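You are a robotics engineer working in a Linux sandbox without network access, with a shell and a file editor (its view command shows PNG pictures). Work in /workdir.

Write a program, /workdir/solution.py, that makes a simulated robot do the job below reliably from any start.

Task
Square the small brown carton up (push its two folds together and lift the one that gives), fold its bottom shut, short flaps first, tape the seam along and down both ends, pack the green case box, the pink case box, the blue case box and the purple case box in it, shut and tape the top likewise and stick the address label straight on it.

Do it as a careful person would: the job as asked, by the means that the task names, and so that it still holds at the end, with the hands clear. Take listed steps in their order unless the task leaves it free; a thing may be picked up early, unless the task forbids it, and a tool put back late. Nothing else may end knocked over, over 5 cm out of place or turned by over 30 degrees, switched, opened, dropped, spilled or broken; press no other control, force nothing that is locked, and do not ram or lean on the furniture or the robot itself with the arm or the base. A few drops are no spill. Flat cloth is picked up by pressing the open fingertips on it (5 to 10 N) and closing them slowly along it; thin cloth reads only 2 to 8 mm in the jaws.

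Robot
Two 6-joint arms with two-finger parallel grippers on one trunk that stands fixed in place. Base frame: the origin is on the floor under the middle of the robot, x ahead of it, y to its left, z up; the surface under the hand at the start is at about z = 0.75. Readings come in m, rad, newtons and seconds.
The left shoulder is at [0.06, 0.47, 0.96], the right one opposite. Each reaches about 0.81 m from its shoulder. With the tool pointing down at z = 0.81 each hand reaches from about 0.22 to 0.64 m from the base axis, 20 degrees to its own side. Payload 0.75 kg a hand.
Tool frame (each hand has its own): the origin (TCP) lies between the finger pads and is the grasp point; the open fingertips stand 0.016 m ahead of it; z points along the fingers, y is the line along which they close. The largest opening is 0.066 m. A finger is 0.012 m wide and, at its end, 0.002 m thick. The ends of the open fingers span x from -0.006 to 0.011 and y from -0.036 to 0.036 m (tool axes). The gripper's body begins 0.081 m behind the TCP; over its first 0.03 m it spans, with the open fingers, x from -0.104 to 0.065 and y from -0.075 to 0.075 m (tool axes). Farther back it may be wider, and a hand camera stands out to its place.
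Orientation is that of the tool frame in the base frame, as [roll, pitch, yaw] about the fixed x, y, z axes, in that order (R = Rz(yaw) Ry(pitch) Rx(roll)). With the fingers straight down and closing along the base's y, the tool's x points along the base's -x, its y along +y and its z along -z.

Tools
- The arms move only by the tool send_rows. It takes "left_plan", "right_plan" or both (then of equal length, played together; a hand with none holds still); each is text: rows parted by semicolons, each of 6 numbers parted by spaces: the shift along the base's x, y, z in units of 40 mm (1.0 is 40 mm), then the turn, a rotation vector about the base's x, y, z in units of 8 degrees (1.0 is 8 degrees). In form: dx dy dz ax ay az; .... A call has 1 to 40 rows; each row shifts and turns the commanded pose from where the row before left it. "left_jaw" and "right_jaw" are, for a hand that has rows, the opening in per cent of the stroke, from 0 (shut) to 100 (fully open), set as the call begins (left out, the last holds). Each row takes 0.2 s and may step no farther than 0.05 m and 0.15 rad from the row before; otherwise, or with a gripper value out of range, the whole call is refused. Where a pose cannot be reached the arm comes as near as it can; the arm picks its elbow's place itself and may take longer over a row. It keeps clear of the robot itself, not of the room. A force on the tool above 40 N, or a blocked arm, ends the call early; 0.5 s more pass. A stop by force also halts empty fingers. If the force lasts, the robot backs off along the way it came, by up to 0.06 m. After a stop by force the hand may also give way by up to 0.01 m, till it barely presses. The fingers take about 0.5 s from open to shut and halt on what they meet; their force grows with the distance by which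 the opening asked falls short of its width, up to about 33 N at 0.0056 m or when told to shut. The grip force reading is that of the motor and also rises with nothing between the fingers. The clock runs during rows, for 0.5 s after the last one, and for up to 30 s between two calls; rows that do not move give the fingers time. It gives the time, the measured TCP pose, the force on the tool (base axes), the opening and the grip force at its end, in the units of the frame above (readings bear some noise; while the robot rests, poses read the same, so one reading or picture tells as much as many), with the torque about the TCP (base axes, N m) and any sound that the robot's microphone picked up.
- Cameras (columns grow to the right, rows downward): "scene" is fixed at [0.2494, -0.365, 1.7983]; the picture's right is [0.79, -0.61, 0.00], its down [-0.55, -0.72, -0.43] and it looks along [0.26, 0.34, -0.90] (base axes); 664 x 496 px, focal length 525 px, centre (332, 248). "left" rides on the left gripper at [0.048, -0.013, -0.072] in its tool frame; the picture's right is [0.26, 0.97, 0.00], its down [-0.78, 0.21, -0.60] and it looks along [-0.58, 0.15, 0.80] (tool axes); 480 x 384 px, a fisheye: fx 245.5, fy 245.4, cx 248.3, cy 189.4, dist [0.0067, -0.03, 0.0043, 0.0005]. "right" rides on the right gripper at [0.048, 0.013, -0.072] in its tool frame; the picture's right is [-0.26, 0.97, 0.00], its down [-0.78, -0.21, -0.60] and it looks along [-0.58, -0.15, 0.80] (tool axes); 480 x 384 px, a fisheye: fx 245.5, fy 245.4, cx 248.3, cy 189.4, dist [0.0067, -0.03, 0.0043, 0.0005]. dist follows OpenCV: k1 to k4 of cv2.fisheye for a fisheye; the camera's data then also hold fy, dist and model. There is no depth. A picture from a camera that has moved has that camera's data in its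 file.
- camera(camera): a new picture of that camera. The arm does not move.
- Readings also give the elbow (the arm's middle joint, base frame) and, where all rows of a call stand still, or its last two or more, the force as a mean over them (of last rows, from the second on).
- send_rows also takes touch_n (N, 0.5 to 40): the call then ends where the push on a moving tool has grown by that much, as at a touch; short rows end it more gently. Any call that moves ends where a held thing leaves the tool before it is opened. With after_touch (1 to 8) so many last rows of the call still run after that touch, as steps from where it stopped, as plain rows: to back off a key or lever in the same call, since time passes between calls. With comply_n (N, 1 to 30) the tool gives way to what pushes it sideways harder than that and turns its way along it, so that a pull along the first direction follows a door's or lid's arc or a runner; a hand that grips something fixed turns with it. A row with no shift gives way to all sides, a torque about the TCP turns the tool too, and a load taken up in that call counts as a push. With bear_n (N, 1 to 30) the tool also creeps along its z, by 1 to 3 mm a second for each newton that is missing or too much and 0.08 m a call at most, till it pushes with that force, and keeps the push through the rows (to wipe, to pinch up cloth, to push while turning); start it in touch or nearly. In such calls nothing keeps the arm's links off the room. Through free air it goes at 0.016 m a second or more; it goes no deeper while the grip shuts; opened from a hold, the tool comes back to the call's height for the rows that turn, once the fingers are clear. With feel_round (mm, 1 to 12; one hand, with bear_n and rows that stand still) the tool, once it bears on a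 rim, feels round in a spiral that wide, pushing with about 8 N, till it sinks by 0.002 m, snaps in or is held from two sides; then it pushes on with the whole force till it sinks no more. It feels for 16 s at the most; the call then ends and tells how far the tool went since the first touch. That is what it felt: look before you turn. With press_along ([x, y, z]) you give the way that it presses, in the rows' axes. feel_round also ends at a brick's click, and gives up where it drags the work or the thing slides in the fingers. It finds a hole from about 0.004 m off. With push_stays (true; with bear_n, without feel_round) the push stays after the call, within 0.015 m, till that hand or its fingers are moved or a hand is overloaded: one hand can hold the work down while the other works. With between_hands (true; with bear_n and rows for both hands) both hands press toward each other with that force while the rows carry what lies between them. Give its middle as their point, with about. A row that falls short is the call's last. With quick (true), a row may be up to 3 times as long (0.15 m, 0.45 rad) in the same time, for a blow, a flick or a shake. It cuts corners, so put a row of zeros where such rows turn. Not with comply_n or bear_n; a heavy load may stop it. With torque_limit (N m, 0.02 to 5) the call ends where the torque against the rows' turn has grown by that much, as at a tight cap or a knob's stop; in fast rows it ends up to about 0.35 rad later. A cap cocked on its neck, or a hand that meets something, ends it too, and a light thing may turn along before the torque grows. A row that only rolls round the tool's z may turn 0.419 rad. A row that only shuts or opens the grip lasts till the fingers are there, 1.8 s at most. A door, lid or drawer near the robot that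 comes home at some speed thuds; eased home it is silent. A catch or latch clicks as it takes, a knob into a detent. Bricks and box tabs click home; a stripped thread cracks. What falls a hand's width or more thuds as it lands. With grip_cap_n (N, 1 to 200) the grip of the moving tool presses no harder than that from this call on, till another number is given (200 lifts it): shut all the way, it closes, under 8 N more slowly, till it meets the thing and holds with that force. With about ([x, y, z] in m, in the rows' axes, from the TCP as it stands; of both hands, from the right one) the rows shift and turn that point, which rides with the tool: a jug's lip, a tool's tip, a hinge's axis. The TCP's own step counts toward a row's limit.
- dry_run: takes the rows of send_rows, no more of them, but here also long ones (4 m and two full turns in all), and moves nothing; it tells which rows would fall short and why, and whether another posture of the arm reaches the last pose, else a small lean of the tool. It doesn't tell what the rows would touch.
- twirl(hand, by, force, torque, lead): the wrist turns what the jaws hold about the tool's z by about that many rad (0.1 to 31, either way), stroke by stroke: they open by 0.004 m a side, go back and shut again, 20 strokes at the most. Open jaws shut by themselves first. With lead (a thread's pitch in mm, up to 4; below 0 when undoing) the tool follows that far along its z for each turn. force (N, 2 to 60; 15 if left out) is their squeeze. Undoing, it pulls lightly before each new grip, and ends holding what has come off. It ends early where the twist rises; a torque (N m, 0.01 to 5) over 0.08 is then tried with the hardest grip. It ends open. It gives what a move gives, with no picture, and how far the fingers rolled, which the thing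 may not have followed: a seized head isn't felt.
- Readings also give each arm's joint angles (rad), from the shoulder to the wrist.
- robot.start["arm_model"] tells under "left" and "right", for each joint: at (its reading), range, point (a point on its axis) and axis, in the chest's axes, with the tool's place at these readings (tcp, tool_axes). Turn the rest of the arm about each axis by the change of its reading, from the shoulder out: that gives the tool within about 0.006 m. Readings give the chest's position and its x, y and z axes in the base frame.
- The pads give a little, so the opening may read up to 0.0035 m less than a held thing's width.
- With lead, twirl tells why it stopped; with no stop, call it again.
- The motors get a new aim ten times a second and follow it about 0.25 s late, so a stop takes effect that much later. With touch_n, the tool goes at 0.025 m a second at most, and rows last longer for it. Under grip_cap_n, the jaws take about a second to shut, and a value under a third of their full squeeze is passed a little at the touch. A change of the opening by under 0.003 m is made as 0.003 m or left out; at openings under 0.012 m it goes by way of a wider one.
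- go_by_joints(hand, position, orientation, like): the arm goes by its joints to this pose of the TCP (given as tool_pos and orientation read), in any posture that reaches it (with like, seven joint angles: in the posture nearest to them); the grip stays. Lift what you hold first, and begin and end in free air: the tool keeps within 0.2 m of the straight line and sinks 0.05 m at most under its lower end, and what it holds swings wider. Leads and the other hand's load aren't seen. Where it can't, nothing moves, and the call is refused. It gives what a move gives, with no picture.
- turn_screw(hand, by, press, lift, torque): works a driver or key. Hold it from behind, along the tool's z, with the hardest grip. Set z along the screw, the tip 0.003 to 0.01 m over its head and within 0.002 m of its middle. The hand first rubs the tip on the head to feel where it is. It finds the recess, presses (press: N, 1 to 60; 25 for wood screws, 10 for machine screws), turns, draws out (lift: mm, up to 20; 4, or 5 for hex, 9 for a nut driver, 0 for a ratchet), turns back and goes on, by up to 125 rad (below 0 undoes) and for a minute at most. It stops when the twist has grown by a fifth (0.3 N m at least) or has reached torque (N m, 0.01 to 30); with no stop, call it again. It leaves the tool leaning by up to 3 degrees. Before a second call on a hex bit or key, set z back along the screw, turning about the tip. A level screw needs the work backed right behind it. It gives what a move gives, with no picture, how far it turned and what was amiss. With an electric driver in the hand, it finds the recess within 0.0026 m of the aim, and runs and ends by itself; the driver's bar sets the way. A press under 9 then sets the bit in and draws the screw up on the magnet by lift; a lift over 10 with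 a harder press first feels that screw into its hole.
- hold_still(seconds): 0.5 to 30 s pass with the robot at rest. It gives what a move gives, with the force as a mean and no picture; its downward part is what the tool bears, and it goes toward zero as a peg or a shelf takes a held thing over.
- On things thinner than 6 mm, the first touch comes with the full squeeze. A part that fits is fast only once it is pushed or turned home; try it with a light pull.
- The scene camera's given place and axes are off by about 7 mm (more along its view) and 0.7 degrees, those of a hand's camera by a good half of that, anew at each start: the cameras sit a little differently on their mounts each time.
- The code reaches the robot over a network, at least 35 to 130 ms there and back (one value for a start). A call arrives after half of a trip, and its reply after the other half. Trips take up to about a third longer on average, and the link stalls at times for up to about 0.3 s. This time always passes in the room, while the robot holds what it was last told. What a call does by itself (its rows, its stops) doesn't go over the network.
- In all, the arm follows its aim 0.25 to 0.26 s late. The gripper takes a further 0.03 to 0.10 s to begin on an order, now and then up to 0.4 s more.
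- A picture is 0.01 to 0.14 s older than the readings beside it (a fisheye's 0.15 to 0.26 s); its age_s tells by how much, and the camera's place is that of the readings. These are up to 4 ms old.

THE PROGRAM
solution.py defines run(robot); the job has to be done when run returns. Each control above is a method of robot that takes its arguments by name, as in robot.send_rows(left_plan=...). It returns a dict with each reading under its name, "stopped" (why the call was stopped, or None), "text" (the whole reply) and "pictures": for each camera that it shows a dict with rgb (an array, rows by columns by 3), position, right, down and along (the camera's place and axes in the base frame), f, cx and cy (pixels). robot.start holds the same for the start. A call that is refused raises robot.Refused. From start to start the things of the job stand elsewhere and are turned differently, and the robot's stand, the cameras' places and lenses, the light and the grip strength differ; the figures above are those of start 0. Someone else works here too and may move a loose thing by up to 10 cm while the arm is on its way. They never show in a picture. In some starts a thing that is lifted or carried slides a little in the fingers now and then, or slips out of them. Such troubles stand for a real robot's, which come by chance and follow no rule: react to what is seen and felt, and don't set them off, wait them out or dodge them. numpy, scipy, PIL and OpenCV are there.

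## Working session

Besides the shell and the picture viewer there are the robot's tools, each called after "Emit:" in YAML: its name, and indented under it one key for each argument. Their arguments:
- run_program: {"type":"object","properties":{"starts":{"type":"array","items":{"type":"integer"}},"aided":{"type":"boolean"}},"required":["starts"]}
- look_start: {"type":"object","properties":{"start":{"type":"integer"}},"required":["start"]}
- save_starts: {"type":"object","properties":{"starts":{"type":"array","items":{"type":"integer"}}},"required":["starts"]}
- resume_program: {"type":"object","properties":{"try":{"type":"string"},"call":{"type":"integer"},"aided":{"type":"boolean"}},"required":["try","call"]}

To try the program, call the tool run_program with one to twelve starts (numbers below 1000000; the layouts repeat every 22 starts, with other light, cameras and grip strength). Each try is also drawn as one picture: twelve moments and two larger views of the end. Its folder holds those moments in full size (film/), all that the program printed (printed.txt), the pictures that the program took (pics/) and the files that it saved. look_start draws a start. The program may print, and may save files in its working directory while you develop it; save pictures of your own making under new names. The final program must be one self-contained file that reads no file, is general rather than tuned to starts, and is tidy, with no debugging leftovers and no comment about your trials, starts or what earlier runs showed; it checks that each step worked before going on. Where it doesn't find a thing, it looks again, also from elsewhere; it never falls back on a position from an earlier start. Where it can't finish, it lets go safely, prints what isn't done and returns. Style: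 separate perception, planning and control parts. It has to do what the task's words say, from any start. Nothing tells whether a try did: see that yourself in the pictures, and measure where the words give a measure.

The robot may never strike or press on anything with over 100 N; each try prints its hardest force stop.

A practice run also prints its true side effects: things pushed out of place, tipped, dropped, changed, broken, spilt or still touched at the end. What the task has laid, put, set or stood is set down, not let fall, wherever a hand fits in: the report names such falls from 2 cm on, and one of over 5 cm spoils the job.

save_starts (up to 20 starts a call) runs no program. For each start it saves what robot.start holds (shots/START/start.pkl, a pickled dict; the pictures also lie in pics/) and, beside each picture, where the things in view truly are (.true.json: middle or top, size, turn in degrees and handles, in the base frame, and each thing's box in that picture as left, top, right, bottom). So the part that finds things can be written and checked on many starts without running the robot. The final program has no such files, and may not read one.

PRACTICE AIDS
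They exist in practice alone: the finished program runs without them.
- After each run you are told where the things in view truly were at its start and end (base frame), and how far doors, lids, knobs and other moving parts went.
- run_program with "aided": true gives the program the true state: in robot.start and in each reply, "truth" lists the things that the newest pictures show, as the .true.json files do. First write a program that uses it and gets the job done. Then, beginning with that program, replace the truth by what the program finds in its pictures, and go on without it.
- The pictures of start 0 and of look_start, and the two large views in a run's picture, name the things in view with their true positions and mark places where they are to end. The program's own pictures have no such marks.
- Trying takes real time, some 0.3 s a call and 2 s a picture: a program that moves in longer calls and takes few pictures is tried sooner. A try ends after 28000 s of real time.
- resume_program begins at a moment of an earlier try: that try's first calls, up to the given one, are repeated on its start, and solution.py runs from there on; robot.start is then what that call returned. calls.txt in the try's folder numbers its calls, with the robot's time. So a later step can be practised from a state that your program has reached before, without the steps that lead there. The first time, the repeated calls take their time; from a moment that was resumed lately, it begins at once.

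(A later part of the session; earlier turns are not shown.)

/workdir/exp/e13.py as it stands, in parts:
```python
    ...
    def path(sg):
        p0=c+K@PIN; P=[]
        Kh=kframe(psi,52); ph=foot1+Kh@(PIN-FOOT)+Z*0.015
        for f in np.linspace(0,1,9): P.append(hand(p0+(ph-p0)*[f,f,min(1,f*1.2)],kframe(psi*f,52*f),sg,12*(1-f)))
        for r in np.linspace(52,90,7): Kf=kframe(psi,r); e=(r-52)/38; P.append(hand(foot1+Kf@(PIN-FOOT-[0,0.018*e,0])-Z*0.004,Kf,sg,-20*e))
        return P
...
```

```bash
cd /workdir && md5sum solution.py && python3 tools/fin.py 155 && cat tools/fin.py | head -40 && cat tools/pc.py | head -40
```

```text
2c0d9c2bafe11912ab3ec696cd961a47  solution.py
146 inspections {0: 1, 1: 1}
147 inspections {0: 1, 1: 1}
148 inspections {0: 1, 1: 1}
149 inspections {0: 1, 1: 1}
150 inspections {0: 1, 1: 1}
151 inspections {0: 1, 1: 1}
152 inspections {0: 1, 1: 1}
153 inspections {0: 1, 1: 1}
154 inspections {0: 1, 1: 1}
155 inspections {0: 1, 1: 1}
156 inspections {0: 1, 1: 1}
157 inspections {0: 1, 1: 1}
"""fin.py RUN [starts]: verification sheet for runs without a log: both walls after bottom and top tape, packed carton, end"""
import sys,glob,re,cv2,numpy as np
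exec(open('/workdir/tools/F.py').read())
rows=[]
for d in sorted(glob.glob('/workdir/runs/%s_start*'%sys.argv[1]),key=lambda d:int(d.split('start')[-1])):
    if len(sys.argv)>2 and d.split('start')[-1] not in sys.argv[2:]: continue
    js=sorted(glob.glob(d+'/pics/*.json'),key=lambda f:int(os.path.basename(f).split('_')[0])); J=[json.load(open(f)) for f in js]; ims=[]; at={}
    word=''.join('S' if 'scene' in os.path.basename(f) else 'L' if 'left' in os.path.basename(f) else 'G' if j['position'][1]<-.3 and i>25 and j['along'][1]<.35 else 'R' for i,(f,j) in enumerate(zip(js,J)))
    found={}
    for m in re.finditer('GS{2,}(L+)(R+)',word):
        found.setdefault(int(J[m.end(1)-1]['position'][2]<1.05),[]).append(m)
    print(d.split('start')[-1],'inspections',{k:len(v) for k,v in found.items()})
    for top in (0,1):
        for g in (1,2):
            k=found[top][-1].end(g)-1 if top in found else None
            if k: at[top]=k
            ims.append(cv2.rotate(cv2.imread(js[k][:-5]+'.png'),cv2.ROTATE_180)[144:384,60:420] if k else np.zeros((240,360,3),np.uint8))
    # the packed carton: the scene picture, between the two tapings, in which the four colours show most inside it
    best=(0,None); c=Carton([*FOLDING_STATION[:2],0,FOLDING_STATION[2],0,0]+[0]*4+[90]*4)
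    for i in range(at.get(0,0),at.get(1,len(js))):
        if 'scene' in os.path.basename(js[i]):
            p=loadpic(js[i][:-5]+'.png'); v=View(p,(np.array(p['position']),np.column_stack([p['right'],p['down'],p['along']])))
            px=v.project(np.array([c.at(a,b,-.01) for a in np.arange(-.12,.12,.004) for b in np.arange(-.085,.085,.004)]))
            s=sum(np.sqrt(v.read(v.like(k),px).sum()) for k in COLOURS)
            if s>best[0]: best=(s,i)
    last=max(i for i,f in enumerate(js) if 'scene' in os.path.basename(f))
    for i,y in ((best[1],-.11),(last,-.16)):
        if i is None: ims.append(np.zeros((240,240,3),np.uint8)); continue
        p=loadpic(js[i][:-5]+'.png'); P=(np.array([.42,y,.83])-p['position'])@np.column_stack([p['right'],p['down'],p['along']]); c=P[:2]/P[2]*p['f']+[p['cx'],p['cy']]; s=int(.36*p['f']/P[2])
        ims.append(cv2.resize(cv2.getRectSubPix(cv2.imread(js[i][:-5]+'.png'),(s,s),tuple(c)),(240,240),interpolation=cv2.INTER_CUBIC))
    r=cv2.resize(np.hstack(ims),None,fx=.75,fy=.75,interpolation=cv2.INTER_AREA); cv2.putText(r,d.split('start')[-1],(4,16),0,.6,(0,0,255),2); rows.append(r)
cv2.imwrite('/workdir/view/a.png',np.vstack(rows))
"""pc.py RUN cols scale call... : pictures nearest to those call numbers -> view/a.png"""
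import sys,glob,os,cv2,numpy as np
d=glob.glob('/workdir/runs/%s*'%sys.argv[1])[0]; cols=int(sys.argv[2]); sc=float(sys.argv[3])
cam=[int(l.split()[0]) for l in open(d+'/calls.txt') if l.split()[0].isdigit() and 'camera' in l]
pics=sorted([f for f in glob.glob(d+'/pics/*.png') if not os.path.basename(f).startswith('000')],key=lambda f:int(os.path.basename(f).split('_')[0]))
cam=cam[-len(pics):]; ims=[]
for n in sys.argv[4:]:
    k=int(np.argmin(np.abs(np.array(cam)-int(n)))); im=cv2.resize(cv2.imread(pics[k]),None,fx=sc,fy=sc,interpolation=cv2.INTER_AREA if sc<1 else cv2.INTER_CUBIC); cv2.putText(im,str(cam[k]),(4,14),0,.5,(0,0,255),1); ims.append(im)
h=max(i.shape[0] for i in ims); w=max(i.shape[1] for i in ims); ims=[np.pad(i,((0,h-i.shape[0]),(0,w-i.shape[1]),(0,0))) for i in ims]
ims+=[ims[0]*0]*(-len(ims)%cols); cv2.imwrite('/workdir/view/a.png',np.vstack([np.hstack(ims[i:i+cols]) for i in range(0,len(ims),cols)]))
```

View /workdir/view/a.png

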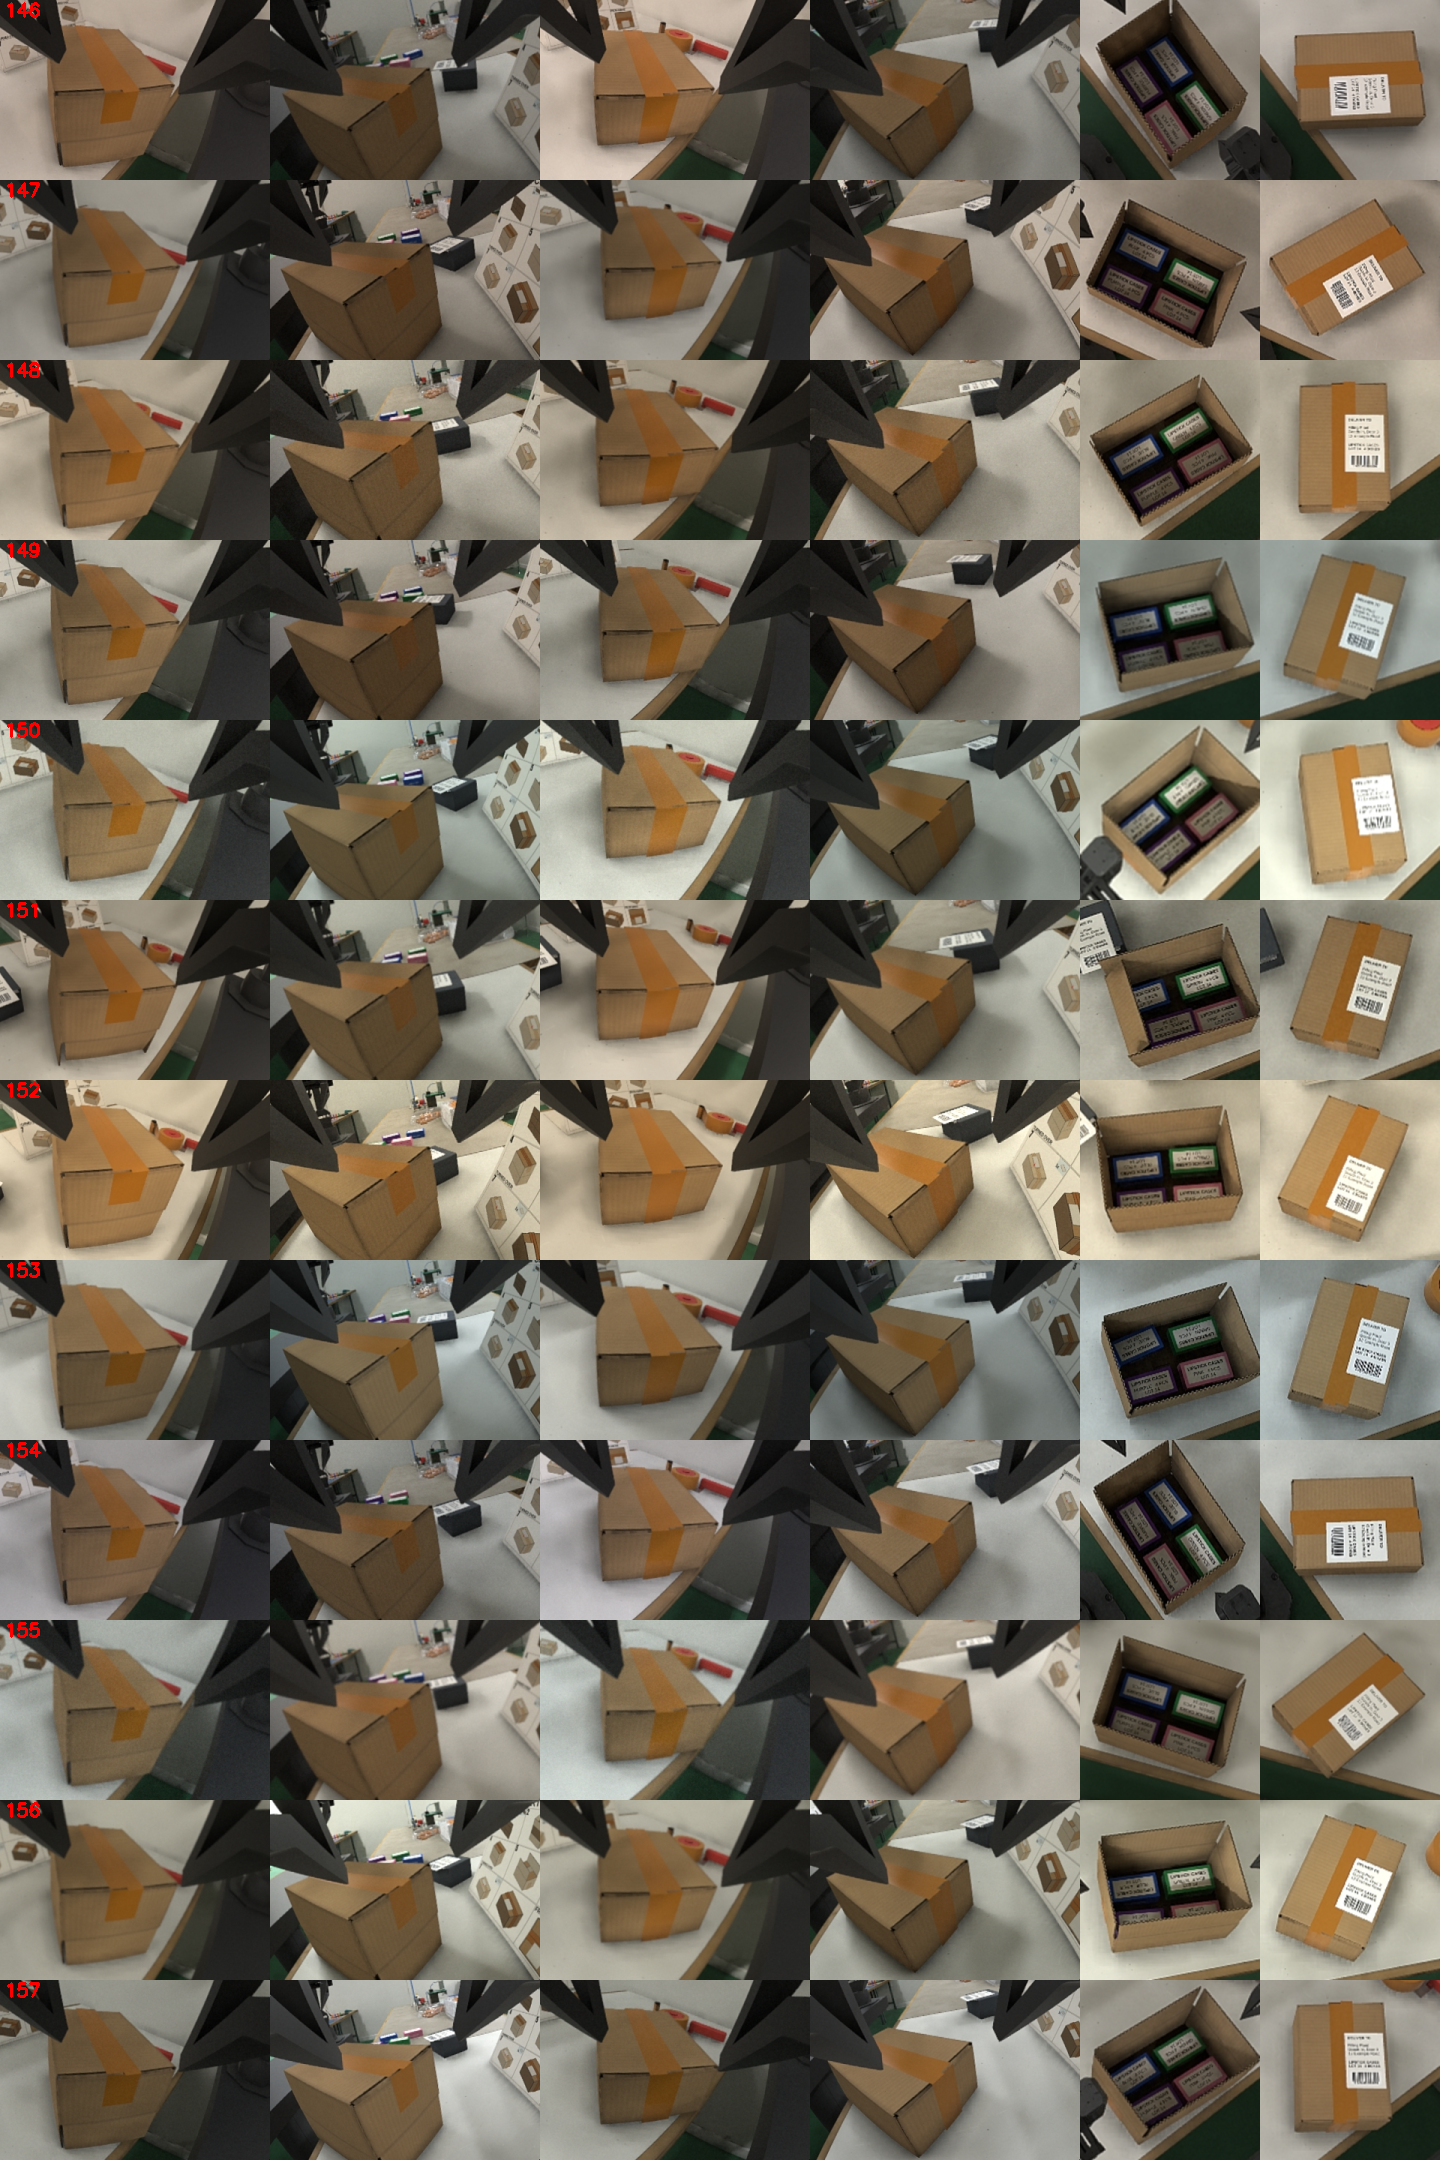

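```bash
cd /workdir && d=$(ls -d runs/155_start151*) && ls $d && cat $d/printed.txt | head -60 && head -3 $d/calls.txt && grep -n -i "stop" $d/calls.txt | cut -c1-220 | head -40
```

```text
calls.txt
film
film.png
pics
printed.txt
solution.py
Trouble at "flat": stopped in row 15 (right hand): the force on the tool passed its limit at 40 N (the readings are from after the stop); the commanded pose is now the measured one
Trouble at "flat": stopped in row 5 (right hand): the force on the tool passed its limit at 40 N (the readings are from after the stop); the commanded pose is now the measured one
Trouble at "flat": stopped in row 5 (right hand): the force on the tool passed its limit at 40 N (the readings are from after the stop); the commanded pose is now the measured one
Trouble at "blue": the left hand has no room for the next move
Trouble at "top short": stopped in row 14 (right hand): the force on the tool passed its limit at 44 N (the readings are from after the stop); the commanded pose is now the measured one
Trouble at "top short": stopped in row 14 (right hand): the force on the tool passed its limit at 43 N (the readings are from after the stop); the commanded pose is now the measured one
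Trouble at "top short": stopped in row 14 (right hand): the force on the tool passed its limit at 45 N (the readings are from after the stop); the commanded pose is now the measured one
Trouble at "top short": stopped in row 13 (right hand): the force on the tool passed its limit at 46 N (the readings are from after the stop); the commanded pose is now the measured one
Trouble at "top short": stopped in row 13 (right hand): the force on the tool passed its limit at 45 N (the readings are from after the stop); the commanded pose is now the measured one
Trouble at "top short": stopped in row 13 (right hand): the force on the tool passed its limit at 46 N (the readings are from after the stop); the commanded pose is now the measured one
Trouble at "top short": stopped in row 13 (right hand): the force on the tool passed its limit at 47 N (the readings are from after the stop); the commanded pose is now the measured one
Trouble at "top short": stopped in row 13 (right hand): the force on the tool passed its limit at 47 N (the readings are from after the stop); the commanded pose is now the measured one
Trouble at "top fork": the carton is not where it was
The job is done.
1 0.8 s go_by_joints
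2 4.5 s send_rows
3 5.3 s go_by_joints
```

```bash
cd /workdir && for s in $(seq 146 157); do echo "== $s"; cat runs/155_start$s/printed.txt | cut -c1-170; done
```

```text
== 146
Trouble at "clear green": stopped in row 6 (left hand): the held thing left the tool; the commanded pose is now the measured one
The job is done.
== 147
Trouble at "square": the carton has not come out as it should
The job is done.
== 148
Trouble at "clear pink": stopped in row 6 (left hand): the held thing left the tool; the commanded pose is now the measured one
Trouble at "clear green": stopped in row 5 (left hand): the held thing left the tool; the commanded pose is now the measured one
Trouble at "bottom fork": stopped in row 6 (left hand): the force on the tool passed its limit at 40 N (the readings are from after the stop); the commanded pose is now t
The job is done.
== 149
Trouble at "top long": stopped in row 15 (left hand): the force on the tool passed its limit at 40 N (the readings are from after the stop); the commanded pose is now the
The job is done.
== 150
The job is done.
== 151
Trouble at "flat": stopped in row 15 (right hand): the force on the tool passed its limit at 40 N (the readings are from after the stop); the commanded pose is now the me
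Trouble at "flat": stopped in row 5 (right hand): the force on the tool passed its limit at 40 N (the readings are from after the stop); the commanded pose is now the mea
Trouble at "flat": stopped in row 5 (right hand): the force on the tool passed its limit at 40 N (the readings are from after the stop); the commanded pose is now the mea
Trouble at "blue": the left hand has no room for the next move
Trouble at "top short": stopped in row 14 (right hand): the force on the tool passed its limit at 44 N (the readings are from after the stop); the commanded pose is now t
Trouble at "top short": stopped in row 14 (right hand): the force on the tool passed its limit at 43 N (the readings are from after the stop); the commanded pose is now t
Trouble at "top short": stopped in row 14 (right hand): the force on the tool passed its limit at 45 N (the readings are from after the stop); the commanded pose is now t
Trouble at "top short": stopped in row 13 (right hand): the force on the tool passed its limit at 46 N (the readings are from after the stop); the commanded pose is now t
Trouble at "top short": stopped in row 13 (right hand): the force on the tool passed its limit at 45 N (the readings are from after the stop); the commanded pose is now t
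Trouble at "top short": stopped in row 13 (right hand): the force on the tool passed its limit at 46 N (the readings are from after the stop); the commanded pose is now t
Trouble at "top short": stopped in row 13 (right hand): the force on the tool passed its limit at 47 N (the readings are from after the stop); the commanded pose is now t
Trouble at "top short": stopped in row 13 (right hand): the force on the tool passed its limit at 47 N (the readings are from after the stop); the commanded pose is now t
Trouble at "top fork": the carton is not where it was
The job is done.
== 152
The job is done.
== 153
Trouble at "square": the carton has not come out as it should
The job is done.
== 154
The job is done.
== 155
The job is done.
== 156
The job is done.
== 157
The job is done.
```

```bash
cd /workdir && cat final/i_folding.py
```

```text
# ======================================================================================
# The steps: folding the flaps
# ======================================================================================

END_FLAP = {'left': LEFT, 'right': RIGHT}
FOLDED_DOUBT = carton_doubt(place=0.008, yaw=3, shear=2, upper=2)
SET_SHARE = 0.6
SETTING_TIME = 12


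class Folding(Skill):
    """Creased card springs back, and the light carton slides from any push that nothing balances. So the flaps
    are bent in pairs or with the carton pressed down, and held until the creases have set."""

    def _inspect(self, expected, **more):
        """Takes the hands off and measures how the carton has come out."""
        self.world.expect('carton', expected.numbers, FOLDED_DOUBT)
        self.scout.park(*HANDS)
        views = self.scout.examine(FOLDED_DOUBT + carton_doubt(**more))
        self.scout.rule_out_mishap(self.carton, views)

    def short_flaps(self, deepest):
        """Bends both short flaps far in at once, so that they come to rest nearly level."""
        body = self.body
        self.scout.examine(STANDING_DOUBT / 2)

        def push(hand, angle, gap=0.0, force=3.5):
            tip, normal = self.carton.on_flap(END_FLAP[hand], angle, 0.062, 0.0035 + gap)
            way = -level(self.carton.out[END_FLAP[hand]])
            axes = pointing(way, np.interp(angle, (0, 90, 140), (40, 48, 61)))
            return (*with_tip(tip, axes), -normal * force * (gap == 0))

        def both(*steps, speed=0.05, rest=0.0):
            body.move(speed, rest=rest, **{hand: [push(hand, *step) for step in steps] for hand in HANDS})

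        first = self.carton.upper[[LEFT, RIGHT]].min()
        for hand in HANDS:
            body.approach(hand, lambda: [push(hand, first, 0.022), push(hand, deepest)], [(0,)], 0, without=['carton'])
        self.confirm()
        both((first, 0.012))
        body.settle(*HANDS)
        if first < 30:
            both((first, 0, 0), (15,), (30,), (45,), (60,), (45, 0, 1), (28, 0, 0), (45,))
        both(*[(angle,) for angle in np.linspace(max(first, 60), deepest, 6)], rest=0.4)
        body.wait(SETTING_TIME)
        both((deepest - 15, 0, 2), (100, 0, 1), (80, 0, 0), (60, 0.02), (40, 0.04))
        self._inspect(self.carton.but(short=SET_SHARE * deepest, shear=0), short=6)
        if self.carton.upper[[LEFT, RIGHT]].min() < SET_SHARE * deepest - 14:
            raise Trouble('the short flaps did not stay down')

    def _fork(self, inset, height, roll, opening=WIDE, force=0.0):
        """The left hand astride the near flap's end: one fingertip is over the short flap, the other outside."""
        carton = self.carton
        tip = carton.at(HALF_LENGTH - inset, HALF_WIDTH - 0.042 - roll * 4e-5, LONG_RIM + height)
        return (*with_tip(tip, pointing(-carton.along, 30, -roll), opening / 2 + 0.001), -Z * force)

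    def _thumb(self, height, force=0.0, inset=0.028):
        """The right fingertips over the short flap at their end."""
        carton = self.carton
        tip = carton.at(inset - HALF_LENGTH, -0.025, LONG_RIM + height)
        return (*with_tip(tip, pointing(carton.along, 34)), -Z * force)

    def bend_near_flap(self):
        """Both hands press the short flaps down while the left one rolls the near flap in over them."""
        body, fork, thumb = self.body, self._fork, self._thumb
        rolls = (35, 48, 60, 75, 90, 102)
        body.approach('right', lambda: [thumb(0.05), thumb(-0.008)], [(0,)], 0, without=['carton'])
        passed = [fork(-0.02, 0.06, 15), *[fork(0.028, 0, roll) for roll in (25, *rolls)], fork(-0.045, 0.02, 75)]
        body.approach('left', lambda: passed, [(0,)], WIDE, without=['carton'])
        self.confirm()
        body.move(left=[fork(-0.01, 0.05, 15), fork(0.022, 0.035, 15)], right=[thumb(0.04), thumb(0.035)])
        body.settle(*HANDS)
        body.move(0.04, left=[fork(0.028, 0.006, 20), fork(0.028, -0.004, 25, force=15)],
                  right=[thumb(0.006), thumb(-0.007, 12)])
        body.move(0.05, 20, left=[fork(0.028, -0.004, roll, force=15) for roll in rolls])
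        for opening in (0.057, 0.048, 0.040):
            body.move(jaws={'left': opening}, left=fork(0.028, -0.004, rolls[-1], opening, 15), grip=200, rest=0.4)
        body.wait(8)
        body.move(right=thumb(-0.007, 16), left=fork(0.028, -0.002, 98, 0.040, 2))
        body.move(jaws={'left': WIDE}, left=fork(0.028, 0.005, 90), rest=0.4)
        body.move(left=[fork(0, 0.008, 82), fork(-0.045, 0.02, 75)])
        body.move(0.04, right=[thumb(-0.002), thumb(0.03, 0, 0.01), thumb(0.05, 0, -0.03)])
        self._inspect(self.carton.but(upper=[87, 39, 87, self.carton.upper[FAR]]), upper=[0, 6, 0, 0])
        if self.carton.upper[NEAR] < 26:
            raise Trouble('the near flap did not bend')

    def long_flaps(self, hold):
        """The left hand shuts the near flap while the right one stops the carton by the far flap. Then the left
        hand holds the carton down with the given force while the right one shuts the far flap."""
        body, before, flaps = self.body, self.carton, {'left': NEAR, 'right': FAR}

        def way(hand, steps, yaw, pitch, roll):
            """Each step: the angles of the near and the far flap, the gap to them, and the pushes on them."""
            poses, carton = [], self.carton
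            for near, far, gap, *forces in steps:
                angle, force = (near, forces[0]) if hand == 'left' else (far, forces[1])
                tip, normal = carton.on_flap(flaps[hand], max(angle, carton.upper[flaps[hand]]), 0.06, 0.002 + gap)
                axes = pointing(rz(yaw) @ carton.along * -SIDE[hand], pitch, roll)
                balance = carton.near * forces[1] * cos(far) * (hand == 'left' and near == 90)
                poses.append((*with_tip(tip + carton.along * 0.006 * SIDE[hand], axes), -normal * force - balance))
            return poses

        def both(*steps):
            body.move(0.04, **{hand: way(hand, steps, *chosen[hand]) for hand in HANDS})

        options = {'left': [(0, yaw, pitch, roll) for yaw in (30, 45) for pitch in (42, 50) for roll in (70, -70)],
                   'right': [(0, 20, 42, 0), (0.3, 20, 46, 0), (1.5, 10, 50, 50), (2.5, 0, 50, 50)]}
        stages = ((0, 0, 0.03), (0, 0, 0), (90, 0, 0), (90, 25, 0), (90, 50, 0), (90, 90, 0), (50, 50, 0.02))
        passed = [(*stage, 0, 0) for stage in stages]
        shapes = [before.but(long=np.maximum(step[:2], before.upper[[NEAR, FAR]])).shape for step in passed]
        chosen = {}
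        for hand in HANDS:
            make = functools.partial(way, hand, passed)
            fit = clear_options(hand, make, options[hand], shapes, 0, 0.006, 0.06)
            chosen[hand] = body.approach(hand, make, fit, 0, without=['carton'])
        self.confirm()
        both((0, 0, 0.018, 0, 0))
        body.settle(*HANDS)
        both((0, 0, 0, 0, 0), *[(angle, 2, 0, angle / 20, 1.5) for angle in range(50, 91, 10)], (90, 2, 0, hold, 1.5))
        both(*[(90, angle, 0, hold, 5.5) for angle in range(10, 91, 10)], (90, 90, 0, 8, 8))
        body.wait(SETTING_TIME)
        both(*[(angle, angle, gap, force, force)
               for angle, gap, force in ((90, 0, 5), (78, 0, 3), (66, 0, 1.5), (54, 0.002, 0), (48, 0.025, 0))])
        self._inspect(self.carton.but(short=88, long=SET_SHARE * 90), long=3)
        if self.carton.upper[[NEAR, FAR]].min() < 44:
            raise Trouble('the long flaps did not stay down')
```

```bash
cd /workdir && d=runs/155_start151 && wc -l $d/calls.txt && grep camera $d/calls.txt | awk '{printf "%s(%s) ", $1,$2}' | tail -c 2500; ls $d/pics | grep png | sed 's/.png//' | tr '\n' ' ' | tail -c 1800
```

```text
1534 runs/155_start151/calls.txt
1292.4) 691(1316.8) 694(1321.8) 697(1326.4) 698(1326.6) 701(1328.8) 704(1330.8) 707(1336.7) 722(1367.7) 726(1379.3) 730(1384.6) 733(1397.2) 734(1397.6) 737(1402.3) 740(1406.8) 743(1415.1) 749(1432.9) 752(1438.1) 755(1442.6) 756(1442.8) 759(1445.0) 762(1447.1) 765(1453.4) 777(1481.1) 781(1493.8) 785(1499.2) 788(1511.5) 789(1511.9) 792(1516.6) 795(1521.1) 798(1529.4) 807(1549.6) 810(1554.6) 813(1559.1) 814(1559.3) 817(1561.5) 820(1563.6) 823(1569.4) 836(1597.8) 840(1607.7) 844(1613.1) 847(1623.7) 848(1624.0) 851(1628.4) 854(1632.9) 857(1641.1) 863(1659.1) 866(1664.2) 869(1668.7) 870(1668.9) 873(1671.0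) 876(1673.0) 879(1679.3) 892(1708.4) 896(1718.7) 900(1724.0) 903(1735.3) 904(1735.7) 907(1740.3) 910(1744.8) 913(1753.1) 922(1773.4) 925(1778.5) 928(1782.9) 929(1783.1) 932(1785.2) 935(1787.4) 938(1794.1) 951(1823.2) 955(1833.7) 959(1839.0) 962(1850.2) 963(1850.6) 966(1855.1) 969(1859.6) 972(1867.9) 981(1888.0) 984(1893.1) 987(1897.5) 988(1897.8) 991(1899.9) 994(1902.0) 997(1909.2) 1012(1939.5) 1016(1949.9) 1020(1955.4) 1023(1965.9) 1024(1966.4) 1027(1971.0) 1030(1975.4) 1033(1983.7) 1042(2003.8) 1045(2008.6) 1048(2013.1) 1049(2013.3) 1052(2015.4) 1055(2017.4) 1058(2023.4) 1073(2054.0) 1077(2064.1) 1081(2069.3) 1084(2079.9) 1085(2080.3) 1088(2084.7) 1091(2089.1) 1094(2097.2) 1103(2117.5) 1106(2122.4) 1109(2126.8) 1110(2127.0) 1113(2129.1) 1116(2131.1) 1119(2137.3) 1134(2167.4) 1138(2177.5) 1142(2182.8) 1145(2193.2) 1146(2193.6) 1149(2198.2) 1152(2202.6) 1155(2210.9) 1164(2231.2) 1167(2236.1) 1170(2240.6) 1171(2240.8) 1174(2242.9) 1177(2244.9) 1180(2250.9) 1191(2286.7) 1194(2291.7) 1197(2296.3) 1198(2298.4) 1201(2300.5) 1204(2302.6) 1207(2310.8) 1215(2330.2) 1218(2335.2) 1221(2339.7) 1224(2345.6) 1233(2366.3) 1236(2376.5) 1239(2381.0) 1242(2391.9) 1243(2392.3) 1246(2397.4) 1249(2401.9) 1254(2411.6) 1263(2431.8) 1266(2436.7) 1269(2441.2) 1270(2441.4) 1273(2443.6) 1276(2445.7) 1279(2450.7) 1289(2485.8) 1292(2490.8) 1295(2495.3) 1298(2503.5) 1315(2543.8) 1318(2548.8) 1321(2553.3) 1324(2561.9) 1334(2599.1) 1337(2604.2) 1340(2608.9) 1341(2611.3) 1344(2613.4) 1347(2615.5) 1354(2628.3) 1366(2654.5) 1369(2659.7) 1372(2664.2) 1374(2672.6) 1375(2672.8) 1377(2675.0) 1378(2675.2) 1383(2686.9) 1385(2690.1) 1390(2695.7) 1393(2704.3) 1395(2705.5) 1428(2753.4) 1430(2754.7) 1443(2766.9) 1445(2768.2) 1464(2806.8) 1474(2826.8) 1475(2827.2) 1478(2832.3) 1481(2837.4) 1484(2845.7) 1487(2851.0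) 1490(2855.4) 1494(2862.4) 1495(2862.5) 1506(2879.9) 1509(2884.6) 1512(2887.0) 1534(2928.3) e 193_left 196_right 200_scene 203_right 204_scene 207_right 217_scene 221_left 222_scene 227_left 239_scene 243_right 244_scene 248_right 259_scene 263_left 264_scene 269_left 281_scene 284_left 285_right 286_scene 305_scene 306_scene 308_right 309_scene 319_scene 320_scene 321_scene 324_left 327_right 330_scene 341_scene 344_left 347_right 350_scene 368_scene 371_left 374_right 377_scene 388_scene 391_left 394_right 395_scene 398_left 401_right 408_scene 421_scene 424_left 427_right 429_right 430_scene 434_right 435_scene 440_right 442_scene 446_scene 449_right 451_left 485_right 487_scene 506_right 517_scene 518_scene 521_left 524_right 527_scene 530_left 533_right 538_scene 549_scene 552_left 555_right 556_scene 559_left 562_right 569_scene 584_scene 585_scene 588_left 589_scene 593_left 597_scene 600_left 601_scene 609_left 610_scene 612_left 617_scene 620_left 621_scene 632_left 633_scene 636_left 640_scene 652_scene 655_left 658_right 661_scene 664_left 665_scene 667_left 671_scene 674_left 675_scene 685_left 686_scene 689_left 693_scene 696_left 697_scene 707_scene 710_left 713_right 718_scene 729_scene 732_left 735_right 736_scene 739_left 742_right 745_scene 760_scene 764_left 768_right 771_scene 772_scene 775_left 778_right 781_scene 787_scene 790_left 793_right 794_scene 797_left 800_right 803_scene 815_scene 819_left 823_right 826_scene 827_scene 830_left 833_right 836_scene 845_scene 848_left 851_right 852_scene 855_left 858_right 861_scene 874_scene 878_left 882_right 885_scene 886_scene 889_left 892_right 895_scene 901_scene 904_left 907_right 908_scene 911_left 914_right 917_scene 930_scene 934_left 938_right 941_scene 942_scene 945_left 948_right 951_scene 960_scene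 963_left 966_right 967_scene 970_left 973_right 976_scene 989_scene 993_left 997_right 
```

```bash
cd /workdir && python3 tools/pc.py 155_start151 4 .75 691 694 697 698 701 704 707 722 726 730 733 743 749 752 755 765 && cat final/y_job.py
```

```text
# ======================================================================================
# The job
# ======================================================================================

MOST_TRIES = 10
# How far the short flaps are bent in; at the top the boxes are under them.
SHORT_BEND = {'bottom': 137, 'top': 124}
# The force that keeps the carton from sliding while its far flap is shut; packed, its own weight helps.
HOLD_DOWN = {'bottom': 18, 'top': 14}


class Job:
    """Chooses each step from how things stand, so that a step that went wrong is simply chosen again."""

    def __init__(self, robot):
        self.world = World()
        self.body = Body(robot, self.world)
        self.scout = Scout(self.body)
        self.boxes, self.erecting, self.folding, self.taping, self.labelling = [
            kind(self.body, self.scout) for kind in (Boxes, Erecting, Folding, Taping, Labelling)]
        self.tries, self.upset = collections.Counter(), False

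    def _opening(self, carton):
        if carton.shear > -9:
            return 'stand', self.erecting.stand_up
        if near := self.boxes.in_way(0.56):
            return 'clear ' + near[0], lambda: self.boxes.clear_away(near)
        if carton.is_flat and self.tries['flat'] < 4 and self.erecting.better_place():
            return 'flat', self.erecting.place_flat
        if far := self.boxes.in_way():
            return 'clear ' + far[0], lambda: self.boxes.clear_away(far)
        return 'square', self.erecting.square

    def _at(self, station, name, step):
        """The step, unless the carton has first to be brought to the station."""
        if self.erecting.stands_at(station):
            return name, step
        return 'slide to ' + name, lambda: self.erecting.slide(station)

    def _closing(self, carton, end):
        if carton.upper[[LEFT, RIGHT]].min() < 60:
            return self._at(FOLDING_STATION, end + ' short', lambda: self.folding.short_flaps(SHORT_BEND[end]))
        if carton.upper[NEAR] < 26:
            return self._at(FOLDING_STATION, end + ' fork', self.folding.bend_near_flap)
        if carton.upper[[NEAR, FAR]].min() < 44:
            return self._at(FOLDING_STATION, end + ' long', lambda: self.folding.long_flaps(HOLD_DOWN[end]))
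        return self._at(TAPING_STATION, end + ' tape', lambda: self.taping.tape(end))

    def _on_carton(self):
        """The next step for the carton, or None."""
        carton, sealed = Carton(self.world['carton']), self.taping.sealed
        if carton.roll:
            return ('flip', self.erecting.turn_over) if sealed else self._opening(carton)
        end = 'top' if carton.lower.min() > 45 else 'bottom'
        if astray := self.boxes.in_way():
            return 'clear ' + astray[0], lambda: self.boxes.clear_away(astray)
        for colour in COLOURS:
            if end == 'top' and colour not in self.boxes.packed:
                return self._at(PACKING_STATION, colour, lambda: self.boxes.pack(colour))
        if end not in self.taping.taped:
            return self._closing(carton, end)
        if end not in sealed:
            return end + ' inspect', lambda: self.taping.inspect(end)
        if end == 'bottom':
            return self._at(PACKING_STATION, 'flip', self.erecting.turn_over)
        if self.body.arms['left'].load is not None:
            return 'label', self.labelling.stick
        if not self.labelling.laid:
            return self._at(TAPING_STATION, 'peel', self.labelling.take)
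        return ('label inspect', self.labelling.inspect) if self.labelling.skew is None else None

    def next_step(self):
        """The name and the action of what is to be done now, or None when nothing is left."""
        if self.upset:
            return 'recover', self.recover
        if not self.scout.surveyed:
            return 'survey', self.scout.survey
        step = self._on_carton()
        needs_gun = step is not None and step[0] in ('bottom tape', 'top tape')
        if self.body.arms['right'].load is not None:
            return step if needs_gun and not self.taping.loose else ('gun back', self.taping.put_gun)
        if 'gun' in self.world.fallen and not needs_gun and self.tries['dropped gun'] < MOST_TRIES / 2:
            return 'dropped gun', self.taping.fetch_gun
        return ('gun', self.taping.fetch_gun) if needs_gun else step

    def _hands_off(self):
        for hand in HANDS:
            self.boxes.back_off(hand)

    def recover(self):
        """Takes the hands off what they touch, and finds out how things stand."""
        self._hands_off()
        self.boxes.set_down_held()
        if self.scout.surveyed:
            self.scout.take_stock()
            self.boxes.look_inside()
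            for name in sorted(self.scout.lying - set(self.world.things) - {'gun'}):
                self.scout.search(name)
        self.upset, self.tries['recover'] = False, 0

    def attempt(self, name, step):
        self.tries[name] += 1
        try:
            step()
        except (Trouble, self.body.robot.Refused, ArithmeticError, LookupError, ValueError) as trouble:
            print(f'Trouble at "{name}": {trouble}')
            self.upset = True

    def undone(self):
        skew = self.labelling.skew
        done = {'squaring the carton': 'carton' in self.world and Carton(self.world['carton']).shear > -9,
                **{f'shutting and taping the {end}': end in self.taping.sealed for end in ('bottom', 'top')},
                **{f'packing the {colour} box': colour in self.boxes.packed for colour in COLOURS},
                'putting the tape gun back': 'gun' in self.scout.lying - self.world.fallen,
                'sticking the label on straight': skew is not None and abs(skew) < MOST_SKEW}
        return [what for what, is_done in done.items() if not is_done]

    def leave(self):
        """Puts down whatever is still held, and takes the hands out of the way."""
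        if self.upset:
            self.attempt('hands off', self._hands_off)
        self.attempt('box down', self.boxes.set_down_held)
        for arm in self.body.arms.values():
            if arm.load is not None and arm.load.name not in COLOURS:
                self.attempt('put back', self.taping.put_gun if arm.load.name == 'gun' else self.labelling.put_back)
            self.attempt('park', functools.partial(self.scout.park, arm.hand))

    def work(self):
        while (step := self.next_step()) and self.tries[step[0]] < MOST_TRIES:
            self.attempt(*step)
        self.leave()
        print('Not done: ' + ', '.join(self.undone()) if self.undone() else 'The job is done.')


def run(robot):
    Job(robot).work()
```

View /workdir/view/a.png

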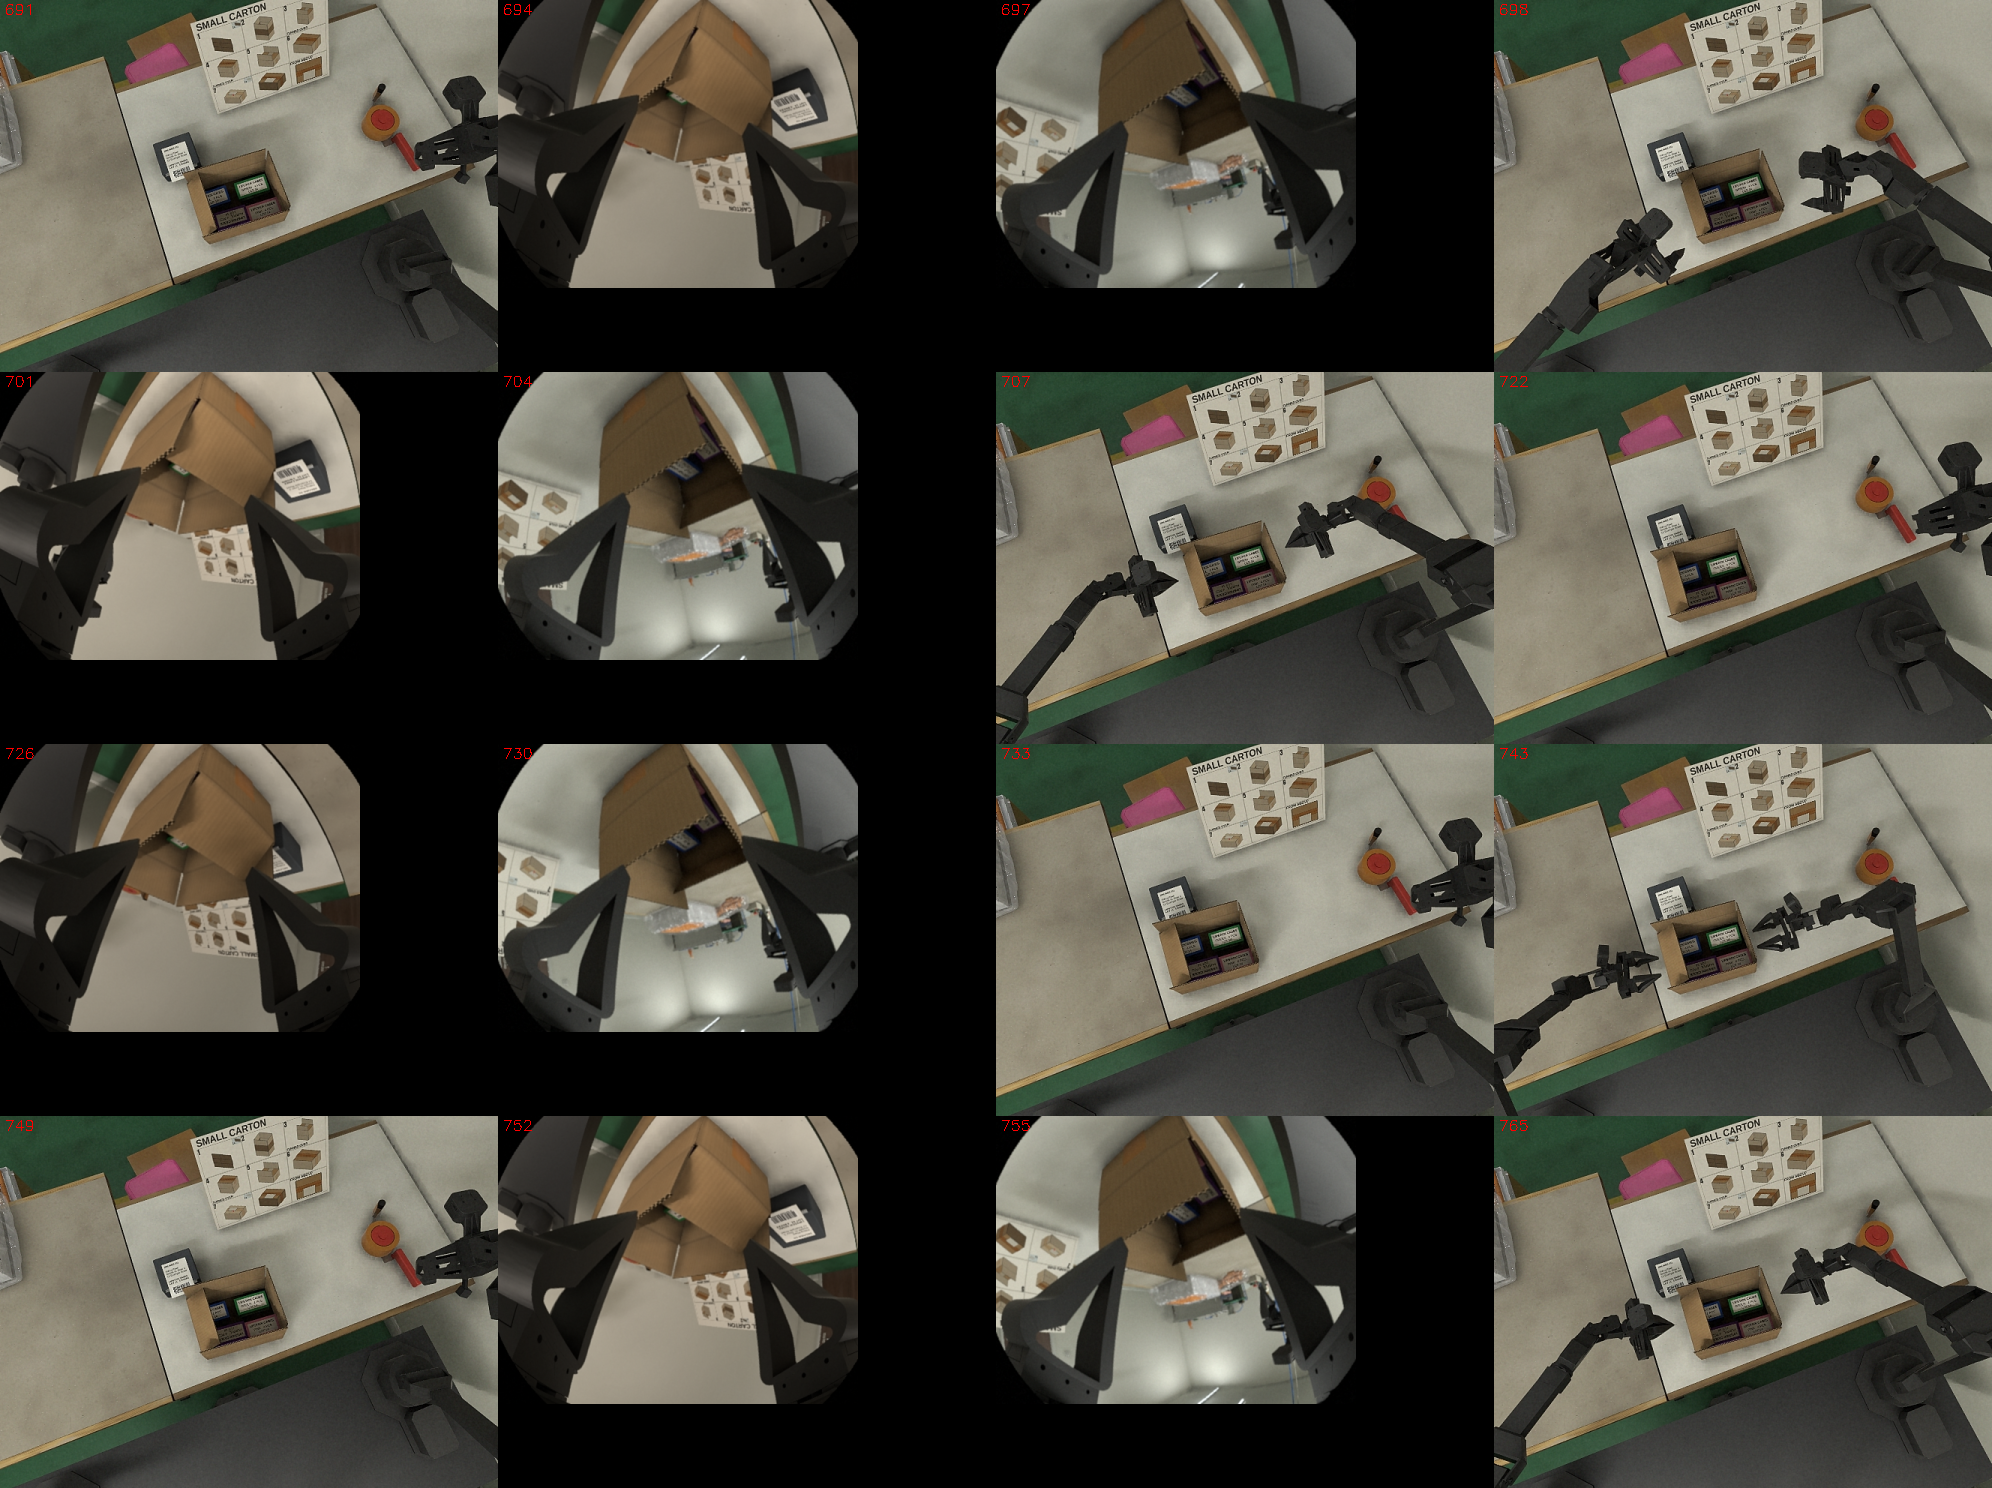

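```bash
cd /workdir && d=runs/155_start151 && grep camera $d/calls.txt | awk '$1>560 && $1<730{printf "%s(%s) ", $1,$2}'; echo; cat > /tmp/z.py <<'E'
import sys,glob,os,cv2,numpy as np
d='/workdir/runs/155_start151'
cam=[int(l.split()[0]) for l in open(d+'/calls.txt') if l.split()[0].isdigit() and 'camera' in l]
pics=sorted([f for f in glob.glob(d+'/pics/*.png') if not os.path.basename(f).startswith('000')],key=lambda f:int(os.path.basename(f).split('_')[0]))
cam=cam[-len(pics):]
lo,hi,step=map(int,sys.argv[1:4]); ims=[]
for c,f in zip(cam,pics):
    if lo<=c<=hi and 'scene' in f:
        im=cv2.imread(f)[165:345,200:420]; im=cv2.resize(im,None,fx=1.8,fy=1.8,interpolation=cv2.INTER_CUBIC); cv2.putText(im,str(c),(4,16),0,.6,(0,0,255),2); ims.append(im)
ims=ims[::step][:20]; ims+=[ims[0]*0]*(-len(ims)%5)
cv2.imwrite('/workdir/view/a.png',np.vstack([np.hstack(ims[i:i+5]) for i in range(0,len(ims),5)]))
E
python3 /tmp/z.py 500 725 1
```

```text
562(1082.3) 563(1082.5) 571(1103.4) 572(1103.5) 574(1105.0) 579(1112.2) 582(1120.8) 583(1121.0) 594(1143.2) 595(1143.4) 598(1146.8) 602(1153.3) 614(1172.8) 617(1180.4) 620(1184.9) 623(1194.5) 626(1198.7) 627(1198.8) 629(1200.4) 633(1207.0) 636(1214.1) 637(1214.3) 647(1235.7) 648(1235.8) 651(1238.2) 655(1244.6) 658(1253.0) 659(1253.1) 669(1272.4) 672(1278.0) 675(1282.6) 680(1292.4) 691(1316.8) 694(1321.8) 697(1326.4) 698(1326.6) 701(1328.8) 704(1330.8) 707(1336.7) 722(1367.7) 726(1379.3) 
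```

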